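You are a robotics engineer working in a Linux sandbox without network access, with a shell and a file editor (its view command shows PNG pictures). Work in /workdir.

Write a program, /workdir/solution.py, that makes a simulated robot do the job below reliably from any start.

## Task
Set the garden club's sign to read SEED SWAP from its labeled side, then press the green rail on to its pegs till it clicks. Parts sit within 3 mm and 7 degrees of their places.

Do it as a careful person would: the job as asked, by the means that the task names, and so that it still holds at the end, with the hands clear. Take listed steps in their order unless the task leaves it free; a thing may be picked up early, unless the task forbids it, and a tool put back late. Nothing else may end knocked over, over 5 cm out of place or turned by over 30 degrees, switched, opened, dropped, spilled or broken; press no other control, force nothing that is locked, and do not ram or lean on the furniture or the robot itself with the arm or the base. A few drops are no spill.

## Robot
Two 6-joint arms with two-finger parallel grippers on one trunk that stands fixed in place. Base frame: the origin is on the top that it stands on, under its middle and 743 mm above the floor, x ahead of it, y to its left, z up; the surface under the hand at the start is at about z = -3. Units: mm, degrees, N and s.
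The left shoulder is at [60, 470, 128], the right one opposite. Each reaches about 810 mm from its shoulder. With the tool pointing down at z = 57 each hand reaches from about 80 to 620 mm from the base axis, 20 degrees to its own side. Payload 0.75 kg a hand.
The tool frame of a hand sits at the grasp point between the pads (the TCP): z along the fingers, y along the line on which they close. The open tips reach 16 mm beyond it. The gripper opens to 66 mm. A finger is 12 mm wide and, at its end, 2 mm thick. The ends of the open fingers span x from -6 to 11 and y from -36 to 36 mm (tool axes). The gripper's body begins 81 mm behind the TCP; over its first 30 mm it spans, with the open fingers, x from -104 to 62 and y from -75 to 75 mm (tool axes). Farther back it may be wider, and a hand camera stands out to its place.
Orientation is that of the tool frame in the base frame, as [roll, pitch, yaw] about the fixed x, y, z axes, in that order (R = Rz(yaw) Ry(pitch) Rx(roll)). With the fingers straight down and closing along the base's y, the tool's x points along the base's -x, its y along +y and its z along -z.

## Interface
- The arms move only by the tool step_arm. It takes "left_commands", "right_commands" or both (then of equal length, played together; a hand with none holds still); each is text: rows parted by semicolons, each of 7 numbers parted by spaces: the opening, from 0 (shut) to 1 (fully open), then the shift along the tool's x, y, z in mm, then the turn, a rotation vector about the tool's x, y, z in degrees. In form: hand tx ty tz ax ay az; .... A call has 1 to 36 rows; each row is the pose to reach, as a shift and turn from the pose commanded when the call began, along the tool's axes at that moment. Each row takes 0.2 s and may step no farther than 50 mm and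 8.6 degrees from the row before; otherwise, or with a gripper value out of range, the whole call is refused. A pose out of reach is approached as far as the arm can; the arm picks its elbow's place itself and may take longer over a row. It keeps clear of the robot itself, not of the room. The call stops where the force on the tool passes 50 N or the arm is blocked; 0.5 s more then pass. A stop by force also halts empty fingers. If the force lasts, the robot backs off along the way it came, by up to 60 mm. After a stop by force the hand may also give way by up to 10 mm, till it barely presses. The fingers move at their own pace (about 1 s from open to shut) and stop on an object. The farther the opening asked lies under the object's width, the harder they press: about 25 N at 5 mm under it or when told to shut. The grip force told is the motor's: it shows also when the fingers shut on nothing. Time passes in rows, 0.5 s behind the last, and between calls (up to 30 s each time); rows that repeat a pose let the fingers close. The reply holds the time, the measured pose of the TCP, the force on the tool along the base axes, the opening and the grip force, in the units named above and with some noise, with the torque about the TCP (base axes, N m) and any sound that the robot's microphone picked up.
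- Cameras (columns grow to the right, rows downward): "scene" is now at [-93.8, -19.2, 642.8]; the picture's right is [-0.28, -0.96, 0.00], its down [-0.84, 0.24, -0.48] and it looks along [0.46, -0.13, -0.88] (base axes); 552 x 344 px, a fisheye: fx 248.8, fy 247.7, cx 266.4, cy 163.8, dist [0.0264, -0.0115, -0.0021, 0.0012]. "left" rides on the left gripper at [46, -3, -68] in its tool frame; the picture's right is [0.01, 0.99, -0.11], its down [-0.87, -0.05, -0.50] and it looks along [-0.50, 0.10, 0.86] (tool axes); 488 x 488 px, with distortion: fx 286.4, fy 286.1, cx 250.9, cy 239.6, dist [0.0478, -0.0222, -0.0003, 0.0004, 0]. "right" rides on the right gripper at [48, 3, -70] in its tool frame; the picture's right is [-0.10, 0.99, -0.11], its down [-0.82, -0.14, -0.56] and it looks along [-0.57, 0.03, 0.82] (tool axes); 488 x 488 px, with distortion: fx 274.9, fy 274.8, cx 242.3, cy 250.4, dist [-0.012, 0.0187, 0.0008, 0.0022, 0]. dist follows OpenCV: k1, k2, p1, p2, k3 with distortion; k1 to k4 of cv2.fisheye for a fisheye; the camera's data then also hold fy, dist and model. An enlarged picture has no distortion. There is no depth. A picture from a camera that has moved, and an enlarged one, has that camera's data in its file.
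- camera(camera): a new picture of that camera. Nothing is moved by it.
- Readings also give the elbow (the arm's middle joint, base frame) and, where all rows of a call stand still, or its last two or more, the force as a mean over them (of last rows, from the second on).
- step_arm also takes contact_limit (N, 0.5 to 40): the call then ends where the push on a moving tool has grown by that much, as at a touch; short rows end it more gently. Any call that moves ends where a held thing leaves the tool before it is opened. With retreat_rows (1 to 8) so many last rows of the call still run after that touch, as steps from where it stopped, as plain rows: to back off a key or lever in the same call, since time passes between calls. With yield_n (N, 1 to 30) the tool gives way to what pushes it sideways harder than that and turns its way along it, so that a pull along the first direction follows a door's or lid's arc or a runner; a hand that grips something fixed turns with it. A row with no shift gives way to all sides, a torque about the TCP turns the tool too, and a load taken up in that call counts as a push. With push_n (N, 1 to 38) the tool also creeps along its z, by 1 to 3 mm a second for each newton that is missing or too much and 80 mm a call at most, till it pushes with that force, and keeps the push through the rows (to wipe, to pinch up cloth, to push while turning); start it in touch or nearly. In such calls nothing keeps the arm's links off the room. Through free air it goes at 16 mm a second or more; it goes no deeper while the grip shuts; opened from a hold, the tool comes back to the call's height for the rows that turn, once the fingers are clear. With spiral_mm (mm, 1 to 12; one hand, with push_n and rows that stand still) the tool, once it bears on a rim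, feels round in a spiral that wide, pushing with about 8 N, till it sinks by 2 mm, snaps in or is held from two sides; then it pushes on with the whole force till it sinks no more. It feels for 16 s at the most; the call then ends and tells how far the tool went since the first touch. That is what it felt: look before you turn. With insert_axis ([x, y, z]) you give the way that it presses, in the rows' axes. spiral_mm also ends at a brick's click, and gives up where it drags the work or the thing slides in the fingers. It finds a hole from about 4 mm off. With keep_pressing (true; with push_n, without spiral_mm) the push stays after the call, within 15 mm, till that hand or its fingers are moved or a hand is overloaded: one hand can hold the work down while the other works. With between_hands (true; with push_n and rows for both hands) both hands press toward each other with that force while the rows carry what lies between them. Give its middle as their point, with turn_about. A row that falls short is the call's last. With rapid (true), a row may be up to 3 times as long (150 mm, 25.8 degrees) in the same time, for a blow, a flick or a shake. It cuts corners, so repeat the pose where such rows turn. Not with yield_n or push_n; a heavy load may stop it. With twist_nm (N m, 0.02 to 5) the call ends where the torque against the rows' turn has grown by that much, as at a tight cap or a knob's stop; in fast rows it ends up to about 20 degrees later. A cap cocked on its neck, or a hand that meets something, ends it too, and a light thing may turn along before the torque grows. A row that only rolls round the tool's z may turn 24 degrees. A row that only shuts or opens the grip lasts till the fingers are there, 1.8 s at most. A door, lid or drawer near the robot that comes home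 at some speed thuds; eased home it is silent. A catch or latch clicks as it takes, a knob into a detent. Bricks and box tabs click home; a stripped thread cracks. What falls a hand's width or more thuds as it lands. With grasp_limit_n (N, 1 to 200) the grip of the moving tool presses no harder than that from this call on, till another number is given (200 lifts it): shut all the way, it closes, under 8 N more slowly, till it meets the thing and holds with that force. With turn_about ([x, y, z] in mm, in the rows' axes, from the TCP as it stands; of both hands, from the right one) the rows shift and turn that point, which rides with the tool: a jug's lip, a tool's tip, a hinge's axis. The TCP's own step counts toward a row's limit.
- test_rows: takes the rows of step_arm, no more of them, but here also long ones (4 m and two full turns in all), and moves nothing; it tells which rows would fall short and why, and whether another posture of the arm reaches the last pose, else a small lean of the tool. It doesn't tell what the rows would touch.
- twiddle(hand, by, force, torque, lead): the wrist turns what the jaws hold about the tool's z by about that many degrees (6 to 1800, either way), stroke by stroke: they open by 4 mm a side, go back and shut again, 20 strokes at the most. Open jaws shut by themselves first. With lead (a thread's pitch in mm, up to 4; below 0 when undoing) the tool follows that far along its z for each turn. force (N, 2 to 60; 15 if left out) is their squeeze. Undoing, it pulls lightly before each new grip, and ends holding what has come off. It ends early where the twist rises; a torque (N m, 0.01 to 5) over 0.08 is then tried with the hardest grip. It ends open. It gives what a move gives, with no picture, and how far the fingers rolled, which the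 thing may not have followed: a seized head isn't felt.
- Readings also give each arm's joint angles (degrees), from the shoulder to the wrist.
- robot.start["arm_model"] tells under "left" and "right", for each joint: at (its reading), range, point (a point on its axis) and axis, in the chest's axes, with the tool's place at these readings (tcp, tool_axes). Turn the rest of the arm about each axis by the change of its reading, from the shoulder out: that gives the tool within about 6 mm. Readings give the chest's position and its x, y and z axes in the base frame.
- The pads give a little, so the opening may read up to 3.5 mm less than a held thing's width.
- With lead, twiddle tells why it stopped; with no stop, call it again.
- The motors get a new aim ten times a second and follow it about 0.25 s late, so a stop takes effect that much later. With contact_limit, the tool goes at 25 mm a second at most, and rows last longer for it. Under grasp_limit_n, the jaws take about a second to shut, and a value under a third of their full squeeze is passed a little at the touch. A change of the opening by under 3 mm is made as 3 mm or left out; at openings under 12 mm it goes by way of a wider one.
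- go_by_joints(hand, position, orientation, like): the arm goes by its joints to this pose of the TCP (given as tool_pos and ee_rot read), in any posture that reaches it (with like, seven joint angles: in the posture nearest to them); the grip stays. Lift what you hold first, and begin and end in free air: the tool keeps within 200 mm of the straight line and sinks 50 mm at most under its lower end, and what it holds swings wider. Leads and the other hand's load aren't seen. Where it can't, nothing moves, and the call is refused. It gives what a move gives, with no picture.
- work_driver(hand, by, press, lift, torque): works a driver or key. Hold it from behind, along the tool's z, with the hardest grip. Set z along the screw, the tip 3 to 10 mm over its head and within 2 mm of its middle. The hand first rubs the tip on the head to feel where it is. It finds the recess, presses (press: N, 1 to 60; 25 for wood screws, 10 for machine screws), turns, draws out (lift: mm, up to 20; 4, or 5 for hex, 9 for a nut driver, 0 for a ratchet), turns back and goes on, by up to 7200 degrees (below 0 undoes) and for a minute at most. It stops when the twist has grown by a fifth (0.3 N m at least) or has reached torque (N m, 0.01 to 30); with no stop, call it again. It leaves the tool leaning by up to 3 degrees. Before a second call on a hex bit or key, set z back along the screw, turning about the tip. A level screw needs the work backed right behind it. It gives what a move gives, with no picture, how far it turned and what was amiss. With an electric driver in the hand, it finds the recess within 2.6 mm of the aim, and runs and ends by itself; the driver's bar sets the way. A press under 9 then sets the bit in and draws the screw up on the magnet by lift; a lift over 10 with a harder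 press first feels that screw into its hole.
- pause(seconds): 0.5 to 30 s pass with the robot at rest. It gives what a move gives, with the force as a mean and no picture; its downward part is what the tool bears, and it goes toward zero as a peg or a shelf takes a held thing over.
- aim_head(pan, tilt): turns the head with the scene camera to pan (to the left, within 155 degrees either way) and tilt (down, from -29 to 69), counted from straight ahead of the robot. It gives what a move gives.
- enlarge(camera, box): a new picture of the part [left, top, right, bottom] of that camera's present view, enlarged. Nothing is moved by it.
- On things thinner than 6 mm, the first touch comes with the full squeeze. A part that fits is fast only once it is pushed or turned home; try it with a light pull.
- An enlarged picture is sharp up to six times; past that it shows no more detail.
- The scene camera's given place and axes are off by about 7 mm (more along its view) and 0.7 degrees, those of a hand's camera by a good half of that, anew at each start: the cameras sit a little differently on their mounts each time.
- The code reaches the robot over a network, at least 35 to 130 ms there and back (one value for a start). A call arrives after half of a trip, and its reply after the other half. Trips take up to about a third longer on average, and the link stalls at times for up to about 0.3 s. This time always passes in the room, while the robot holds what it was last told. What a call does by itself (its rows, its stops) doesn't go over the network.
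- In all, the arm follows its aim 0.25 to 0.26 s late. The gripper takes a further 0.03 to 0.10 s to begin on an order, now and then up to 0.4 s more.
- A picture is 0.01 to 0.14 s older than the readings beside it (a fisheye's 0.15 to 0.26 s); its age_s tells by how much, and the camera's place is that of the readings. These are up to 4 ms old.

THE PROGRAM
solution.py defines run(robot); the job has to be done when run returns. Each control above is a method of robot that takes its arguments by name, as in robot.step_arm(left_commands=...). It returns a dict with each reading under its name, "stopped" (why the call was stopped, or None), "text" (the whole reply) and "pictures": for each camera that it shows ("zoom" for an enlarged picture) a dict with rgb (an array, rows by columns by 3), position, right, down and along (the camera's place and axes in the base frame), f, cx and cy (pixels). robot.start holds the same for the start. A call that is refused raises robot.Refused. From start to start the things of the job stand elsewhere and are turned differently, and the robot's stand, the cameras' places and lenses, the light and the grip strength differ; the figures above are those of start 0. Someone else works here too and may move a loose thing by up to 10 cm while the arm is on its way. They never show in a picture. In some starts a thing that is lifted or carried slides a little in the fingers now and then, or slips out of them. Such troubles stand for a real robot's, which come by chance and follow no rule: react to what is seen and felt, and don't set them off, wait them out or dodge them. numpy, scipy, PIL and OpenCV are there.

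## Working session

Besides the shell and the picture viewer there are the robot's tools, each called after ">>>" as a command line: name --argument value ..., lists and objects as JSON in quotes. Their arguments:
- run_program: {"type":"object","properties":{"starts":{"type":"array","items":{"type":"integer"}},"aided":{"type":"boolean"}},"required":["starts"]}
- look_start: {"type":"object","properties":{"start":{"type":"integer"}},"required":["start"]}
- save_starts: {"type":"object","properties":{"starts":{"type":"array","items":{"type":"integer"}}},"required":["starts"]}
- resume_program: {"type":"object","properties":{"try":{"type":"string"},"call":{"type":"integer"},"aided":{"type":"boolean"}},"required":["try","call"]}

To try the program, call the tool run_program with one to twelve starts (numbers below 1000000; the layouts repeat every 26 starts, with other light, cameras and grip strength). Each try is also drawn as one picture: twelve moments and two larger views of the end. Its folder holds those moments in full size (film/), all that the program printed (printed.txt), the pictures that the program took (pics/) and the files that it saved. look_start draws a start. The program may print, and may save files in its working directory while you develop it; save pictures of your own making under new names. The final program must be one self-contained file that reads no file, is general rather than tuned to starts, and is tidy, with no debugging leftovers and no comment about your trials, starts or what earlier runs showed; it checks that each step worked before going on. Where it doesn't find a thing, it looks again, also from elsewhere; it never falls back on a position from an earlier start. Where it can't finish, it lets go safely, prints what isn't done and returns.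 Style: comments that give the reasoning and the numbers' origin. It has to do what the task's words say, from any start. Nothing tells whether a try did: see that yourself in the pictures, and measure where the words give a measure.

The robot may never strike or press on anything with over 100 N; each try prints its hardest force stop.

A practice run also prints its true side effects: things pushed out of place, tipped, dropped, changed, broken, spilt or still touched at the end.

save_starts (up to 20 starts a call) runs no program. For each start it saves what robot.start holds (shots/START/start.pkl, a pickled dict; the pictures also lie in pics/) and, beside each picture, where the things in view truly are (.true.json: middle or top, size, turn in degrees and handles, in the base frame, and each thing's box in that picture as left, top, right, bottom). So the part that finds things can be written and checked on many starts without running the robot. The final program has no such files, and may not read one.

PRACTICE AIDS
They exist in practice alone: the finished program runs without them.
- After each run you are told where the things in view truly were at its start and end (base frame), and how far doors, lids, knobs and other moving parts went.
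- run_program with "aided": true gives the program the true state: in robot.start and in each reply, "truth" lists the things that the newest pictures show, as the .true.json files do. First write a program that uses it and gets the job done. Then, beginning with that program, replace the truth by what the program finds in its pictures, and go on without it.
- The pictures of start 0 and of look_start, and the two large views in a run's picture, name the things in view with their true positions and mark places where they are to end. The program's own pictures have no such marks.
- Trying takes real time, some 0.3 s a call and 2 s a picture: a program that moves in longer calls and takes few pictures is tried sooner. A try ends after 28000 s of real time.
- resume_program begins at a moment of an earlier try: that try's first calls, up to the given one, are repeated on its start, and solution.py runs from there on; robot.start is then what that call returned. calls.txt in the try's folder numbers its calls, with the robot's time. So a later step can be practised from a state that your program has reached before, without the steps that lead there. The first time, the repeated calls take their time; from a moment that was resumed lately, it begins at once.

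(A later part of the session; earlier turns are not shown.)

```bash
cd /workdir && wc -l src/*.py && cat src/10_geom.py src/40_arm.py
```

```text
   80 src/10_geom.py
  367 src/20_vision.py
   73 src/25_letters.py
  171 src/30_world.py
  315 src/40_arm.py
   45 src/45_look.py
   95 src/50_plan.py
   88 src/55_stock.py
  117 src/60_tiles.py
  144 src/70_rail.py
  118 src/90_run.py
 1613 total
from collections import namedtuple
from functools import lru_cache
from itertools import permutations, product

import cv2
import numpy as np
from scipy.spatial.transform import Rotation

# ---------------------------------------------------------------- the parts
# Sizes in mm, as measured in close pictures. All parts of a set are larger or
# smaller by one common factor, which the program measures (World.scale).
# Each part's frame: origin in the middle of its underside, x along it, z up.
# A tile's letter and the stand's label are on the side that faces -y.
TEXT = "SEEDSWAP"
TILE = (38.0, 8.0, 64.0)
STAND = (420.0, 72.0, 30.0)
HOLDER = (290.0, 56.0, 20.0)
RAIL = (420.0, 22.2, 18.0)
POST = (17.5, 19.6, 82.2)
STAND_SLOTS = (-159, -117, -75, -33, 33, 75, 117, 159)
HOLDER_SLOTS = (-112, -56, 0, 56, 112)
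SLOT = (39.1, 9.0)
FOOT, STAND_FOOT = 0.7, 2.5      # rounded lower edges show this far over the table
STAND_FLOOR, HOLDER_FLOOR = 16.0, 8.0      # height of the slots' bottoms
PEG_X, PEG_TOP, PEG_RADIUS = 197.3, 93.0, 4.0
HOLE_RADIUS = 4.4

TABLE, WOOD, IVORY, GREEN, DARK = range(5)   # what a surface looks like
UP = np.array([0.0, 0.0, 1.0])


# ------------------------------------------------------------------- poses
def pose(shift=(0, 0, 0), turn=(0, 0, 0)):
    """4x4 pose from a shift and a rotation vector in degrees."""
    T = np.eye(4)
    T[:3, :3] = cv2.Rodrigues(np.radians(np.array(turn, float)))[0]
    T[:3, 3] = shift
    return T


def inv(T):
    out = np.eye(4)
    out[:3, :3] = T[:3, :3].T
    out[:3, 3] = -T[:3, :3].T @ T[:3, 3]
    return out


def apply(T, points):
    return np.asarray(points, float) @ T[:3, :3].T + T[:3, 3]


def twist(T):
    """Shift and rotation vector (degrees) of a pose: the inverse of pose()."""
    return np.r_[T[:3, 3], Rotation.from_matrix(T[:3, :3]).as_rotvec(degrees=True)]


def gap(A, B):
    """Shift and turn, along the base axes, that take pose A to pose B."""
    return np.r_[B[:3, 3] - A[:3, 3], twist(B @ inv(A))[3:]]


def displaced(T, way):
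    """A pose shifted and turned along the base axes: the inverse of gap()."""
    out = pose(turn=way[3:]) @ T
    out[:3, 3] = T[:3, 3] + way[:3]
    return out


def raised(T, height):
    return pose(height * UP) @ T


def norm(v):
    return np.linalg.norm(v, axis=-1)


def yaw_of(T):
    return np.degrees(np.arctan2(T[1, 0], T[0, 0]))


# ------------------------------------------------------------------ the arms
OPEN = 66.0
JOINTS = [0, 1, 3, 4, 5, 6]      # the third of the seven readings is a dummy
# Outline of an open finger as its own camera sees it, in the tool frame with y
# counted from the pad: rear edge, tip and front edge.
FINGER_EDGES = (((-7.3, 0, -20), (-1.1, 0, 17.4)), ((-1.1, 0, 17.4), (9, 0, 17.3)), ((9.3, 2, 16), (18.1, 12.7, -20)))
# Two hulls, a little too large, round the blade and the root of a finger.
FINGER_HULLS = (((-2.5, -0.5, 18.5), (10, -0.5, 18.5), (10, 3, 18.5), (-15, 0.5, -55), (25, 0.5, -45), (25, 23, -45), (-15, 23, -55)),
                ((31, 4, -47), (31, 45, -47), (-15, 1, -47), (-15, 45, -47), (31, 4, -62), (31, 45, -62), (-15, 1, -66)))
PAD = np.array([4.0, 0.0, 0.0])      # middle of the pads in the tool frame
TIP = PAD + [0, 0, 17]
STICTION = np.array([0.2, 0.7, 0.45, 0.42, 0.45, 0.3])     # a joint breaks loose once its aim is this far off
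TRAVEL_Z = 175.0      # with the tool this high, a tile in it passes 25 mm over the pegs


def pointing_down(yaw, lean=0.0):
    """The tool's turn with the fingers down and its camera on the side that
    `yaw` points to. With a lean the fingers slant away from the camera."""
    return pose(turn=(0, 0, yaw)) @ pose(turn=(180, 0, 0)) @ pose(turn=(0, -lean, 0))


class Arm:
    """One arm. Poses given to it are true ones, in the World's frame."""

    def __init__(self, robot, name):
        self.robot, self.name = robot, name
        self.side = 1 if name == "left" else -1
        start = robot.start
        model = start["arm_model"][name]
        chest = pose(start["chest position"])
        chest[:3, :3] = np.array(start["chest axes"]).T
        self.model_angles = np.array(model["at"])[JOINTS]
        self.limits = np.array(model["range"])[JOINTS]
        self.pivots = apply(chest, np.array(model["point"])[JOINTS])
        self.axes = np.array(model["axis"])[JOINTS] @ chest[:3, :3].T
        self.axes /= norm(self.axes)[:, None]
        self.model_tool = pose(apply(chest, model["tcp"]))
        self.model_tool[:3, :3] = Rotation.from_matrix(chest[:3, :3] @ np.array(model["tool_axes"]).T).as_matrix()

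        self.reply = start
        self.angles = self.model_angles.copy()      # where the motors are
        self.aim = self.angles.copy()               # where they were last sent
        # What the pictures show beyond the readings: true joint angles less the
        # motors', then a shift and turn of the tool along the base axes.
        self.bend, self.offset = np.zeros(6), np.zeros(6)
        self.doubt = np.diag(np.square([2.5] * 6 + [8, 8, 8, 0.5, 0.5, 0.5]))
        self.angles_seen = self.angles
        self.drift = np.zeros(6)      # each call shifts the aims by a little more or less than it was told
        self.opening = OPEN
        self.held, self.taken_from = None, None
        self.heard_click = False
        self.lens = start["pictures"][name]
        self.hand = Frame(self.forward(self.angles)[0])
        self.eye = Frame(inv(self.hand.local) @ camera_pose(self.lens), self.hand)
        self.calibrated = self.calibrate()

    @property
    def pose(self):
        return self.hand.local

    @property
    def width(self):
        return self.reply[self.name + "_gripper_width"]

    @property
    def force(self):
        return np.array(self.reply[self.name + "_wrist_force"])

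    def forward(self, angles):
        """The tool's pose, and its shift and turn per degree of each joint."""
        T, axes, pivots = np.eye(4), [], []
        for axis, pivot, angle in zip(self.axes, self.pivots, angles - self.model_angles):
            axes.append(T[:3, :3] @ axis)
            pivots.append(apply(T, pivot))
            turn = pose(turn=axis * angle)
            turn[:3, 3] = pivot - turn[:3, :3] @ pivot
            T = T @ turn
        T = T @ self.model_tool
        return T, np.hstack([np.radians(np.cross(axes, T[:3, 3] - pivots)), axes]).T

    def solve(self, goal, seed=None):
        """Joint angles for a pose, or None if it is out of reach."""
        if seed is None:      # elbow up, the shoulder and the last joint turned roughly right
            def bearing(T):
                return np.degrees(np.arctan2(*(T[:3, 3] - self.pivots[0])[1::-1]))
            swing = bearing(goal) - bearing(self.model_tool)
            roll = self.model_angles[5] + self.side * (yaw_of(goal) - yaw_of(self.model_tool) - swing)
            angles = self.solve(goal, np.array([self.model_angles[0] - self.side * swing, 10, 85, 0, 85, roll]))
            return None if angles is None else (angles + 180) % 360 - 180
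        angles = seed.astype(float)
        for _ in range(30):
            T, J = self.forward(angles)
            error = gap(T, goal)
            if np.abs(error).max() < 0.005:
                return angles
            step = np.linalg.solve(J.T @ J + 1e-4 * np.eye(6), J.T @ error)
            angles = angles + step / max(1.0, np.abs(step).max() / 20)
        return None

    def reaches(self, goal):
        """Whether a pose leaves every joint room for corrections and keeps
        the wrist and the elbow away from their straight positions."""
        angles = self.solve(goal)
        if angles is None:
            return False
        room = np.minimum(angles - self.limits[:, 0], self.limits[:, 1] - angles)
        return bool(np.all(room > [5, 5, 33, 100, 6, 9]) and angles[4] > 20)

    def within_reach(self, goal):
        """That pose, or one drawn towards the shoulder or pushed from it till the arm reaches it."""
        inwards = (self.pivots[0] - goal[:3, 3]) * [1, 1, 0]
        for distance in sorted(range(-60, 150, 10), key=abs):
            drawn = pose(inwards / norm(inwards) * distance) @ goal
            if self.reaches(drawn):
                return drawn
        return goal

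    def true_pose(self, angles):
        return displaced(self.forward(angles + self.bend)[0], self.offset)

    def motor_angles(self, goal, near=None):
        angles = self.solve(displaced(goal, -self.offset), None if near is None else near + self.bend)
        if angles is None:
            raise Trouble(f"a place is out of the {self.name} arm's reach")
        return np.clip(angles - self.bend, self.limits[:, 0] + 1, self.limits[:, 1] - 1)

    def seen_at(self, seen):
        """Takes over a pose found in a picture. A Kalman filter shares the
        difference out between bend and offset, which change as the arm travels."""
        change = np.square([0.2] * 6 + [2, 2, 2, 0.3, 0.3, 0.3])
        self.doubt = self.doubt + np.diag(change) * (0.2 + norm(self.angles - self.angles_seen) / 50)
        self.angles_seen = self.angles
        J = np.c_[self.forward(self.angles + self.bend)[1], np.eye(6)]
        gain = self.doubt @ J.T @ np.linalg.inv(J @ self.doubt @ J.T)
        self.doubt = self.doubt - gain @ J @ self.doubt
        self.bend = self.bend + gain[:6] @ gap(self.true_pose(self.angles), seen)
        self.offset = gap(self.forward(self.angles + self.bend)[0], seen)
        self.hand.local = seen

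    def read(self, reply):
        self.reply = reply
        self.angles = np.array(reply[self.name + "_joint angles"])[JOINTS]
        self.hand.local = self.true_pose(self.angles)
        sounds = " ".join(line for line in reply["text"].splitlines() if line.startswith("heard"))
        self.heard_click |= "snap" in sounds or "click" in sounds

    def rows(self, aims):
        """The rows of step_arm for a list of joint aims."""
        origin = inv(self.forward(self.aim)[0])
        rows = [[self.opening / OPEN, *twist(origin @ self.forward(aim)[0])] for aim in aims]
        return "; ".join(" ".join(f"{v:.3f}" for v in row) for row in rows)

    def send(self, aims):
        for first in range(0, len(aims), 36):
            part = aims[first:first + 36]
            self.read(self.robot.step_arm(**{self.name + "_commands": self.rows(part)}))
            self.aim = part[-1]
            if self.reply["stopped"]:
                self.aim = self.angles
                raise Trouble(f"the {self.name} arm was stopped: {self.reply['stopped']}")

    def aim_for(self, angles, way=0):
        """The aims that bring the joints to these angles counting up (way 1) or
        down (-1), or that hold them there without strain (0). The degrees are
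        from free moves; the shoulder's grow with the hand's distance from it."""
        out = norm((self.forward(angles)[0][:3, 3] - self.pivots[0])[:2])
        sag = np.array([0, out / 410 - 0.1, 0.5, 0, 0, 0])
        friction = np.array([0.12, out / 750 + 0.1, 0.45, 0.12, 0.15, 0.12])
        return angles + self.drift - sag + way * friction

    def learn_drift(self, goal):
        """Under half of a miss is put down to drift: the rest is chance."""
        self.drift = np.clip(self.drift + 0.4 * np.clip(goal - self.angles, -0.6, 0.6), -1.5, 1.5)

    def run(self, path, free=True):
        """Follows a path of joint angles; `free` tells that it ends without touching anything."""
        ways = np.clip(np.diff([self.angles, *path], axis=0) / 0.03, -1, 1)
        aims = [self.aim_for(angles, way) for angles, way in zip(path, ways)]
        self.send(aims + [aims[-1], self.aim_for(path[-1])])
        if free:
            self.learn_drift(path[-1])

    def move(self, goal, step=20.0, free=True):
        """Goes the straight way to a pose, `step` mm a row at most."""
        way = gap(self.pose, goal)
        count = int(max(norm(way[:3]) / step, norm(way[3:]) / 6)) + 1
        path = [self.angles]
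        for share in np.arange(1, count + 1) / count:
            path.append(self.motor_angles(displaced(self.pose, share * way), path[-1]))
        self.run(path[1:], free)

    def swing(self, goal):
        """Goes to a pose in free air by the joints, so that the wrist turns
        the way round that it can. Such a path bulges upwards, never down."""
        stops = np.array([self.angles] * 2 + [self.motor_angles(goal)] * 2)
        if abs(np.diff(stops[:, 5] - stops[:, 0])[1]) > 45:
            # The gripper's body sweeps 130 mm round the tool. At 68 degrees
            # of the first joint the tool is 230 mm from the head's mast.
            stops[1:3, 0] = np.minimum(stops[1:3, 0], 68)
        path = []
        for a, b in zip(stops, stops[1:]):
            poses = [self.true_pose(angles) for angles in np.linspace(a, b, 5)]
            ways = np.array([gap(A, B) for A, B in zip(poses, poses[1:])])
            count = int(np.ceil(4 * max(norm(ways[:, :3]).max() / 32, norm(ways[:, 3:]).max() / 6.5) - 1e-3))
            path += list(np.linspace(a, b, count + 1)[1:])
        self.run(path or [self.angles])

    def small_step(self, point, way, joints, kept):
        """The angles at which a point that rides with the tool has gone the
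        `kept` parts of a way (a shift and a turn), by these joints alone."""
        J = self.forward(self.angles + self.bend)[1]
        J[:3] += np.radians(np.cross(J[3:].T, point - self.pose[:3, 3])).T
        goal = self.angles.copy()
        goal[joints] += np.linalg.solve(J[np.ix_(kept, joints)], way[kept])
        return goal

    def nudge(self, point, way):
        """Shifts a point sideways by a few millimetres, and turns it about the
        vertical. Shoulder and elbow have the most friction and stay still; the
        tool tilts by 0.3 degrees a millimetre instead. A dying wiggle breaks
        the other joints loose and lands them within about 0.1 degree."""
        goal = self.small_step(point, way, [0, 4, 5], [0, 1, 5])
        wiggle = STICTION * np.clip((goal - self.angles) / 0.08, -1, 1)
        self.send([self.aim_for(goal) + share * wiggle for share in (1.6, -1, 0.5, 0)])
        self.learn_drift(goal)

    def lift(self, point, height):
        """Moves a point slowly up or down by up to 20 mm; the elbow stays still."""
        goal = self.small_step(point, np.r_[height * UP, 0, 0, 0], [0, 1, 4, 5], [0, 1, 2, 5])
        self.run(np.linspace(self.angles, goal, int(abs(height) / 3) + 2)[1:], free=False)

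    def grip(self, opening):
        rows = 2 + int(abs(opening - self.width) / 15)     # the fingers take 1 s for their whole way
        self.opening = opening
        self.send([self.aim] * rows)

    def feels(self, thing):
        """Whether the opening suits a thing; the pads give by up to 3.5 mm."""
        return -4 < self.width - thing.dims[1] * thing.size < 3

    def grasp(self, thing):
        self.grip(0.0)
        if not self.feels(thing):
            width = self.width
            self.grip(min(width + 25, OPEN))
            raise Trouble(f"the fingers shut to {width} mm and not on the {thing.name}")
        self.held, self.taken_from = thing, thing.world
        thing.attach(self.hand)

    def release(self):
        """Takes the strain off first, so that the hand doesn't spring."""
        self.send([self.aim_for(self.angles)])
        self.held.attach(None)
        self.held = None
        self.grip(min(self.width + 23, OPEN))

    def rise(self):
        """Goes up to where it can travel; the first 45 mm clear what is between the fingers."""
        height = TRAVEL_Z - self.pose[2, 3]
        if height > 45 and not self.reaches(raised(self.pose, height)):
            self.move(raised(self.pose, 45), 12)
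        if height > 10:
            self.move(self.within_reach(raised(self.pose, TRAVEL_Z - self.pose[2, 3])), 15)

    @property
    def rest(self):
        """In front of its shoulder, where it hides nothing and leaves room for the other arm."""
        return pose([290, 500 * self.side, 260]) @ pointing_down(180)

    def go_to_rest(self):
        """This call takes a pose in the base frame, so afterwards the aims are known exactly."""
        turn = Rotation.from_matrix(self.rest[:3, :3]).as_euler("xyz", degrees=True)
        aim = self.solve(self.rest)
        self.read(self.robot.go_by_joints(hand=self.name, position=self.rest[:3, 3].tolist(),
                                          orientation=turn.tolist(), like=np.insert(aim, 2, 0).tolist()))
        self.aim, self.drift = aim, np.zeros(6)

    def park(self):
        if norm(gap(self.pose, self.rest)) > 40:
            self.rise()
            self.swing(self.rest)
            self.go_to_rest()

    def picture(self):
        height, width = self.lens["rgb"].shape[:2]
        return self.robot.enlarge(camera=self.name, box=[0, 0, width, height])["pictures"]["zoom"]

    def calibrate(self):
        """Finds where the camera truly sits, from the outline of the open fingers."""
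        fingers = Frame(parent=self.hand)
        for side in (-1, 1):
            for edge in FINGER_EDGES:
                ends = (np.array(edge) + [0, self.width / 2, 0]) * [1, side, 1]
                fingers.add_edge(*ends[::-side], rim=True)
        view, given, results = View(self.picture(), self.eye), self.eye.local, []
        for shift in np.vstack([np.zeros(3), np.diag([4, 4, 7]), -np.diag([4, 4, 7])]):
            self.eye.local = given @ pose(shift)
            fit = Fit([view], [fingers], {self.eye: [4, 4, 6, 0.3, 0.3, 0.3]}, (24, 12, 6, 3))
            results.append((fit.support()[0], self.eye.local))
        share, found = max(results, key=lambda result: result[0])
        self.eye.local = found if share > 0.75 else given
        return share > 0.75

    def view(self, points=None):
        """A picture, enlarged round some points if given, with the fingers masked."""
        picture = self.picture() if points is None else enlarged(
            self.robot, self.name, self.lens, apply(inv(self.eye.world), points), 25)
        view = View(picture, self.eye)
        for side in (-1, 1):
            for hull in FINGER_HULLS:
                uv = view.project(apply(self.pose, (np.array(hull) + [0, self.width / 2, 0]) * [1, side, 1]))[0]
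                cv2.fillConvexPoly(view.clear, cv2.convexHull(np.clip(uv, -2e4, 2e4).astype(np.int32)), 0)
        return view
```

```bash
cd /workdir && cat src/60_tiles.py src/70_rail.py src/90_run.py
```

```text
# ------------------------------------------------------------- moving a tile
def pick(world, arm, source, side, lean):
    """Takes a tile by its faces and draws it out of its slot."""
    rack, slot = source
    tile = rack.tiles[slot]
    goal = grip_pose(source, side, lean)
    arm.opening = OPEN
    arm.swing(raised(goal, carrying_height(rack)))
    look(world, arm, rack, after_travel=True)
    arm.opening = 30.0
    arm.move(raised(goal, 42))      # the fingertips are now 15 mm over the tile
    if look(world, arm, rack).support(tile)[0] < 0.4:
        raise Trouble("a tile isn't in its slot")
    arm.move(goal, 10)
    for _ in range(4):
        look(world, arm, rack)
        off = gap(arm.pose, goal)
        dbg('pick off', rack.world[:3, :3].T @ off[:3], rack.world[:3, :3].T @ off[3:])
        # Off its middle the fingers would push the light holder aside.
        if abs(off[:3] @ rack.world[:3, 1]) < 1 and norm(off[:2]) < 3 and abs(off[5]) < 1:
            break
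        arm.nudge(arm.pose[:3, 3], off)
    arm.grasp(tile)
    rack.tiles[slot], tile.read = None, False
    look(world, arm, rack, corners(tile), loose={tile: [0.7, 0.7, 0.3, 0.5, 0.5, 1]})
    arm.lift(tile.point(0, 0, 0), 20)
    arm.move(raised(goal, carrying_height(rack)), 15)
    if not arm.feels(tile):
        raise Trouble("a tile slipped out of the fingers")


def hover(world, arm, rack, mouth, zoom):
    """Brings the held tile's foot to some 5 mm over a slot's mouth. The mouth's
    bevel catches a foot up to 1.3 mm off, and going down adds some 0.6 mm."""
    tile = arm.held
    for tolerance in np.linspace(0.6, 1.3, 8):
        look(world, arm, rack, zoom)
        x, y, z, roll, pitch, yaw = twist(inv(mouth) @ tile.world)
        dbg('low', twist(inv(mouth) @ tile.world))
        if z > 12 or np.hypot(roll, pitch) > 2.5:
            arm.move(raised(mouth, 6) @ inv(tile.local), 6)
        elif z < 2:
            arm.lift(tile.point(0, 0, 0), 5 - z)
        elif max(abs(x), abs(y) + abs(np.radians(yaw)) * TILE[0] / 2) > tolerance:
            arm.nudge(tile.point(0, 0, 0), gap(tile.world, mouth))
        else:
            return True
    return False


def insert(world, arm, rack, mouth):
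    """Lowers the held tile into a slot. It goes in two stages, so that a tile that
    stands on the rim is pressed only lightly; it is then lifted and aimed anew."""
    tile = arm.held
    zoom = [apply(mouth, [x, y, 0]) for x in (-30, 30) for y in (-15, 15)]

    def depth():
        return mouth[2, 3] - tile.world[2, 3]

    def sinks(goal, least):
        arm.lift(tile.point(0, 0, 0), depth() - goal)
        look(world, arm, rack, zoom)
        dbg('sunk', goal, twist(inv(mouth) @ tile.world), arm.force)
        return depth() > least and arm.force[2] < 12      # friction alone shows up to 5 N

    for _ in range(8):
        if hover(world, arm, rack, mouth, zoom):
            free_height = arm.pose[2, 3]
            if sinks(5.5, 2.5) and sinks(11.5, 7):
                return
            dbg('MISSED')
            arm.lift(tile.point(0, 0, 0), max(free_height - arm.pose[2, 3], 5))
    raise Trouble("a tile doesn't go into its slot")


def place(world, arm, target, turned):
    """Carries the held tile to a slot and lets it go once it is inside."""
    rack, slot = target
    tile = arm.held
    seat = rack.world @ rack.seat(slot, turned)
    mouth = raised(seat, (rack.dims[2] - rack.floor) * rack.size)
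    arm.swing(raised(seat, carrying_height(rack)) @ inv(tile.local))
    look(world, arm, rack, after_travel=True)
    for _ in range(3):      # over the neighbours, which leave 4 mm on either side
        arm.move(raised(seat, TILE[2] * rack.size + 12) @ inv(tile.local))
        look(world, arm, rack)
        dbg('mid', twist(inv(seat) @ tile.world))
        if norm(gap(tile.world, seat)[:2]) < 3:
            break
    arm.move(raised(mouth, 6) @ inv(tile.local), 12)
    insert(world, arm, rack, mouth)
    arm.release()
    rack.take(tile, slot, turned)
    fit = look(world, arm, rack, corners(tile), loose={tile: [0.5, 0.5, 5, 1, 1, 1]})
    dbg('seated', twist(inv(seat) @ tile.world), '%.2f' % fit.support(tile)[0])
    if fit.support(tile)[0] < 0.5 or tile.world[2, 3] - seat[2, 3] > 2.5:
        arm.grasp(tile)
        rack.tiles[slot] = None
        raise Trouble("a tile didn't settle in its slot")
    rack.take(tile, slot, turned)
    arm.rise()


def put_away(world, arm):
    """Puts the held tile into the nearest free slot, a holder's if there is one."""
    tile = arm.held
    options = []
    for rack in world.racks:
        for slot, turned in product(range(len(rack.slots)), (False, True)):
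            goal = rack.world @ rack.seat(slot, turned) @ inv(tile.local)
            if not rack.tiles[slot] and arm.reaches(goal) and arm.reaches(raised(goal, carrying_height(rack))):
                options.append((rack.is_stand, norm(gap(arm.pose, goal)), Place(rack, slot), turned))
    if not options:
        raise Trouble("no free slot is within reach")
    place(world, arm, *min(options, key=lambda option: option[:2])[2:])


# ------------------------------------------------------------------- the rail
RAIL_IN_HAND = [6.0, 0.3, 1.5, 1.0, 2.0, 0.4]     # a plain bar doesn't show where along it the hand is
TIP_CLEARANCE = 3.5      # fingertips over the rail's underside while they hold it
HARDEST_PRESS = 45.0     # a push fit takes up to 32 N, and the robot stops at 50 N


def rail_seat(world):
    """The rail's pose on the posts; either end may go on either peg."""
    stand = world.stand
    turned = stand.world[:3, 0] @ world.rail.world[:3, 0] < 0
    return stand.world @ pose([0, 0, POST[2] * stand.size], (0, 0, 180 * turned))


def choose_hand(world, arms, x, z, rail_poses):
    """An arm, and its tool's pose in the rail's frame, with the fingertips
    near (x, 0, z) and as upright as it can for all these poses of the rail."""
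    options = sorted(product((0, -20, 20, -40, 40), (1, -1), (0, 12, -12, 24, -24)),
                     key=lambda option: abs(option[0]) + abs(option[2]))
    nearest = sorted(arms, key=lambda arm: -arm.side * world.stand.world[1, 3])
    for (shift, side, lean), arm in product(options, nearest):
        tool = pose([x + shift, 0, z]) @ pointing_down(90 - 90 * side, lean) @ pose(-TIP)
        if all(arm.reaches(T @ tool) for T in rail_poses):
            dbg('rail grip', arm.name, shift, side, lean)
            make_room(arms, arm)
            return arm, tool
    raise Trouble("the rail is out of the arms' reach")


def pick_rail(world, arms):
    """Takes the rail by its long sides, lifts it, and returns the arm."""
    rail = world.rail
    arm, tool = choose_hand(world, arms, 0, TIP_CLEARANCE, (rail.world, raised(rail.world, 50), raised(rail_seat(world), 45)))
    goal = rail.world @ tool
    arm.opening = OPEN
    arm.swing(arm.within_reach(raised(goal, 150)))
    look(world, arm, rail, after_travel=True)
    arm.opening = 48.0
    arm.move(raised(goal, 35))
    look(world, arm, rail)
    for _ in range(4):
        off = gap(arm.pose, goal)
        off[:3] -= rail.world[:3, 0] * np.clip(off[:3] @ rail.world[:3, 0], -8, 8)     # along the rail it matters little
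        dbg('pick off', rail.world[:3, :3].T @ off[:3], rail.world[:3, :3].T @ off[3:])
        if norm(off[:2]) < 2 and abs(off[2]) < 2 and abs(off[5]) < 1.5:
            break
        arm.move(displaced(arm.pose, off), 8)
        look(world, arm, rail)
    arm.grasp(rail)
    rail.local[1, 3] = 0      # the fingers have drawn it to their middle
    arm.move(raised(arm.pose, 45), 8)
    arm.move(arm.within_reach(raised(goal, CLEAR_Z + 10)), 12)
    if not arm.feels(rail):
        raise Trouble("the rail slipped out of the fingers")
    return arm


def end_views(world):
    """Close pictures of both posts by the scene camera, and their freedom.
    Enlargements agree with each other only to about 0.05 degrees, so each
    gets a frame of its own."""
    around = [[world.stand.point(end * x, y, z) for x in (150, 215) for y in (-30, 30) for z in (30, 125)] for end in (-1, 1)]
    views = [View(world.picture(points, 3), Frame(parent=world.eye)) for points in around]
    return views, {view.frame: [0, 0, 0, 0.08, 0.08, 0.05] for view in views}


def hole_offsets(world):
    """Where the lower ends of the two holes are, counted from the feet of their pegs."""
    holes = np.array([[-PEG_X, 0, 0], [PEG_X, 0, 0]]) * world.scale
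    return apply(inv(rail_seat(world)) @ world.rail.world, holes) - holes


def look_at_rail(world, arm):
    """The hand's camera tells the held rail's height and slope, the scene camera where its ends are."""
    rail = world.rail
    views, free = end_views(world)
    free.update({arm.hand: [3, 3, 3, 0.7, 0.7, 0.7], rail: RAIL_IN_HAND})
    guesses = [rail.local @ pose([x, 0, 0], (0, slope, 0)) for slope in (0, -4, 4) for x in (0, -8, 8, -16, 16)]
    share, fit, found = best_fit([arm.view()] + views, world.family(world.stand) + [rail], free,
                                 (24, 12, 6, 3), rail, guesses, [rail])
    if share < 0.5 or fit.support(world.stand)[0] < 0.5:
        dbg('rail not seen', share, fit.support(world.stand))
        raise Trouble("the rail isn't seen over the stand")
    arm.seen_at(found[arm.hand])
    rail.local = found[rail]
    dbg('rail', twist(inv(rail_seat(world)) @ world.rail.world), hole_offsets(world).round(1).tolist(), 'inhand', twist(world.rail.local)[:3], '%.2f %d' % fit.support(world.rail), '%.2f %d' % fit.support(world.stand), arm.force)


def lower_rail(world, arm):
    """Threads the held rail on to both pegs, whose tapered tops catch a hole up to 1.5 mm off."""
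    rail = world.rail
    peg = (PEG_TOP - POST[2]) * world.scale

    def above(height):
        return raised(rail_seat(world), height) @ inv(rail.local)

    arm.swing(above(45))
    look(world, arm, world.stand, after_travel=True, loose={rail: RAIL_IN_HAND})
    look_at_rail(world, arm)
    arm.move(above(peg + 12), 8)
    for _ in range(40):
        look_at_rail(world, arm)
        holes, middle = hole_offsets(world), rail.point(0, 0, 0)
        over = holes[:, 2] - peg
        caught = over < -4
        if caught.all():
            arm.lift(middle, -holes[:, 2].mean() - 1)
            return
        if np.ptp(over) > (10 if caught.any() else 5):      # it slopes too much, or one end stands on its peg
            arm.move(above(peg + 9), 6)
        elif norm(holes[~caught, :2]).max() < 1.3:
            arm.lift(middle, -max(3.0, over.min() + 4))
        elif over.min() < 1.5 and not caught.any():
            arm.lift(middle, 5 - over.min())
        else:
            arm.nudge(middle, gap(rail.world, rail_seat(world)))
    raise Trouble("the rail doesn't go on to both pegs")


def press_at(world, arms, x):
    """Presses on the rail's top with the shut fingers, which in a grip would slide
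    down its sides. The soft arm adds some 5 N for each 3 mm that its aim sinks."""
    rail = world.rail
    arm, tool = choose_hand(world, arms, x, RAIL[2] * rail.size, (rail.world, raised(rail.world, 35)))
    arm.opening = 0.0
    arm.swing(raised(rail.world @ tool, 35))
    arm.grip(0.0)
    look(world, arm, world.stand, after_travel=True)
    for _ in range(3):
        arm.move(raised(rail.world @ tool, 7), 8)
        look(world, arm, world.stand)
        dbg('tip', apply(inv(rail.world) @ arm.pose, TIP))
        if abs(apply(inv(rail.world) @ arm.pose, TIP)[1]) < 3:
            break
    clear, height = arm.aim, arm.pose[2, 3]
    for depth in range(6, 90, 3):
        if arm.heard_click or norm(arm.force) > HARDEST_PRESS or height - arm.pose[2, 3] > 30:
            break
        aim = arm.solve(raised(arm.forward(clear)[0], -depth), arm.aim)
        arm.send([(arm.aim + aim) / 2, aim, aim])
        dbg('press', depth, arm.force, gap(rail.world @ tool, arm.pose))
    arm.send(np.linspace(arm.aim, clear, 8))
    arm.move(raised(arm.pose, 30), 12)


# -------------------------------------------------------------------- the job
TRIES = 6      # for each step


def find_parts(world, arms):
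    for arm in arms:
        arm.go_to_rest()
        arm.calibrated = arm.calibrated or arm.calibrate()
    views = take_stock(world, arms)
    find_label(world, arms, views[world.stand])
    read_letters(world, arms)
    for tile in world.tiles:
        tile.home = (tile.parent, tile.slot, tile.turned)
    dbg('scale', world.scale, [(t.letter, t.turned) for t in world.tiles])


def set_tiles(world, arms):
    """Moves tiles till fresh pictures leave nothing more to do."""
    for arm in arms:
        if arm.held:
            put_away(world, arm)
    for _ in range(3):
        read_letters(world, arms)
        moves = Planner(world, arms).plan()
        if not moves:
            return
        for move in moves:
            dbg('MOVE', move.arm.name, move.lean, world.racks.index(move.source.rack), move.source.slot, '>', world.racks.index(move.target.rack), move.target.slot)
            make_room(arms, move.arm)
            pick(world, move.arm, move.source, move.source_side, move.lean)
            place(world, move.arm, move.target, move.arm.held.turned != (move.source_side != move.target_side))
        take_stock(world, arms)
    raise Trouble("the sign doesn't read right")


def put_rail_on(world, arms):
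    if world.rail.parent is world.stand:
        return
    arm = next((arm for arm in arms if arm.held), None) or pick_rail(world, arms)
    for hand in arms:
        hand.heard_click = False
    lower_rail(world, arm)
    seat = rail_seat(world)
    arm.release()
    world.rail.local = seat
    world.rail.attach(world.stand)
    arm.move(raised(arm.pose, 45), 10)


def press_rail(world, arms):
    """Presses in the middle, and near the ends only if that brings no click."""
    for x in (0, -140, 140, 0):
        if not any(arm.heard_click for arm in arms):
            press_at(world, arms, x)
    make_room(arms)
    if not any(arm.heard_click for arm in arms):
        raise Trouble("no click was heard")
    views, free = end_views(world)
    fit = Fit(views, world.family(world.stand), {**free, world.stand: sliding(4, 1), world.rail: [1, 1, 4, 1, 1, 0.3]})
    dbg('final rail', hole_offsets(world), fit.support(world.rail))
    if fit.support(world.rail)[0] < 0.6 or norm(hole_offsets(world)).max() > 3:
        for arm in arms:
            arm.heard_click = False
        raise Trouble("the rail doesn't lie on both posts")


def recover(world, arms):
    """After a step went wrong: hands up, and a fresh look at everything."""
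    for arm in arms:
        if arm.held and not arm.feels(arm.held):
            arm.release()
        arm.rise()
    if any(arm.held is world.rail for arm in arms):
        world.survey()      # a parked hand would swing the rail against its own arm
    else:
        take_stock(world, arms)


def let_go(arm):
    """Lowers what the hand holds to where it was taken from, and leaves."""
    if arm.held:
        arm.rise()
        goal = arm.taken_from @ inv(arm.held.local)
        arm.swing(arm.within_reach(raised(goal, TRAVEL_Z - goal[2, 3])))
        arm.move(raised(goal, 25), 10)
        borne = arm.force[2]
        for _ in range(8):
            if arm.force[2] < borne + 8:      # more than the joints' friction explains
                arm.lift(arm.pose[:3, 3], -3.5)
        arm.release()
    arm.park()


STEPS = (("find the parts", find_parts), ("set the tiles", set_tiles),
         ("put the rail on", put_rail_on), ("press the rail home", press_rail))


def run(robot):
    world = World(robot)
    arms = [Arm(robot, "left"), Arm(robot, "right")]
    for number, (task, step) in enumerate(STEPS):
        for attempt in range(TRIES):
            try:
                if attempt:
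                    recover(world, arms)
                step(world, arms)
                break
            except (Trouble, robot.Refused) as trouble:
                print(f"Trying to {task}: {trouble}")
        else:
            for arm in arms:
                try:
                    let_go(arm)
                except (Trouble, robot.Refused) as trouble:
                    print(f"Trying to let go: {trouble}")
            print("Not done:", ", ".join(task for task, _ in STEPS[number:]))
            return
    print("The sign reads SEED SWAP and the rail has clicked home.")
```

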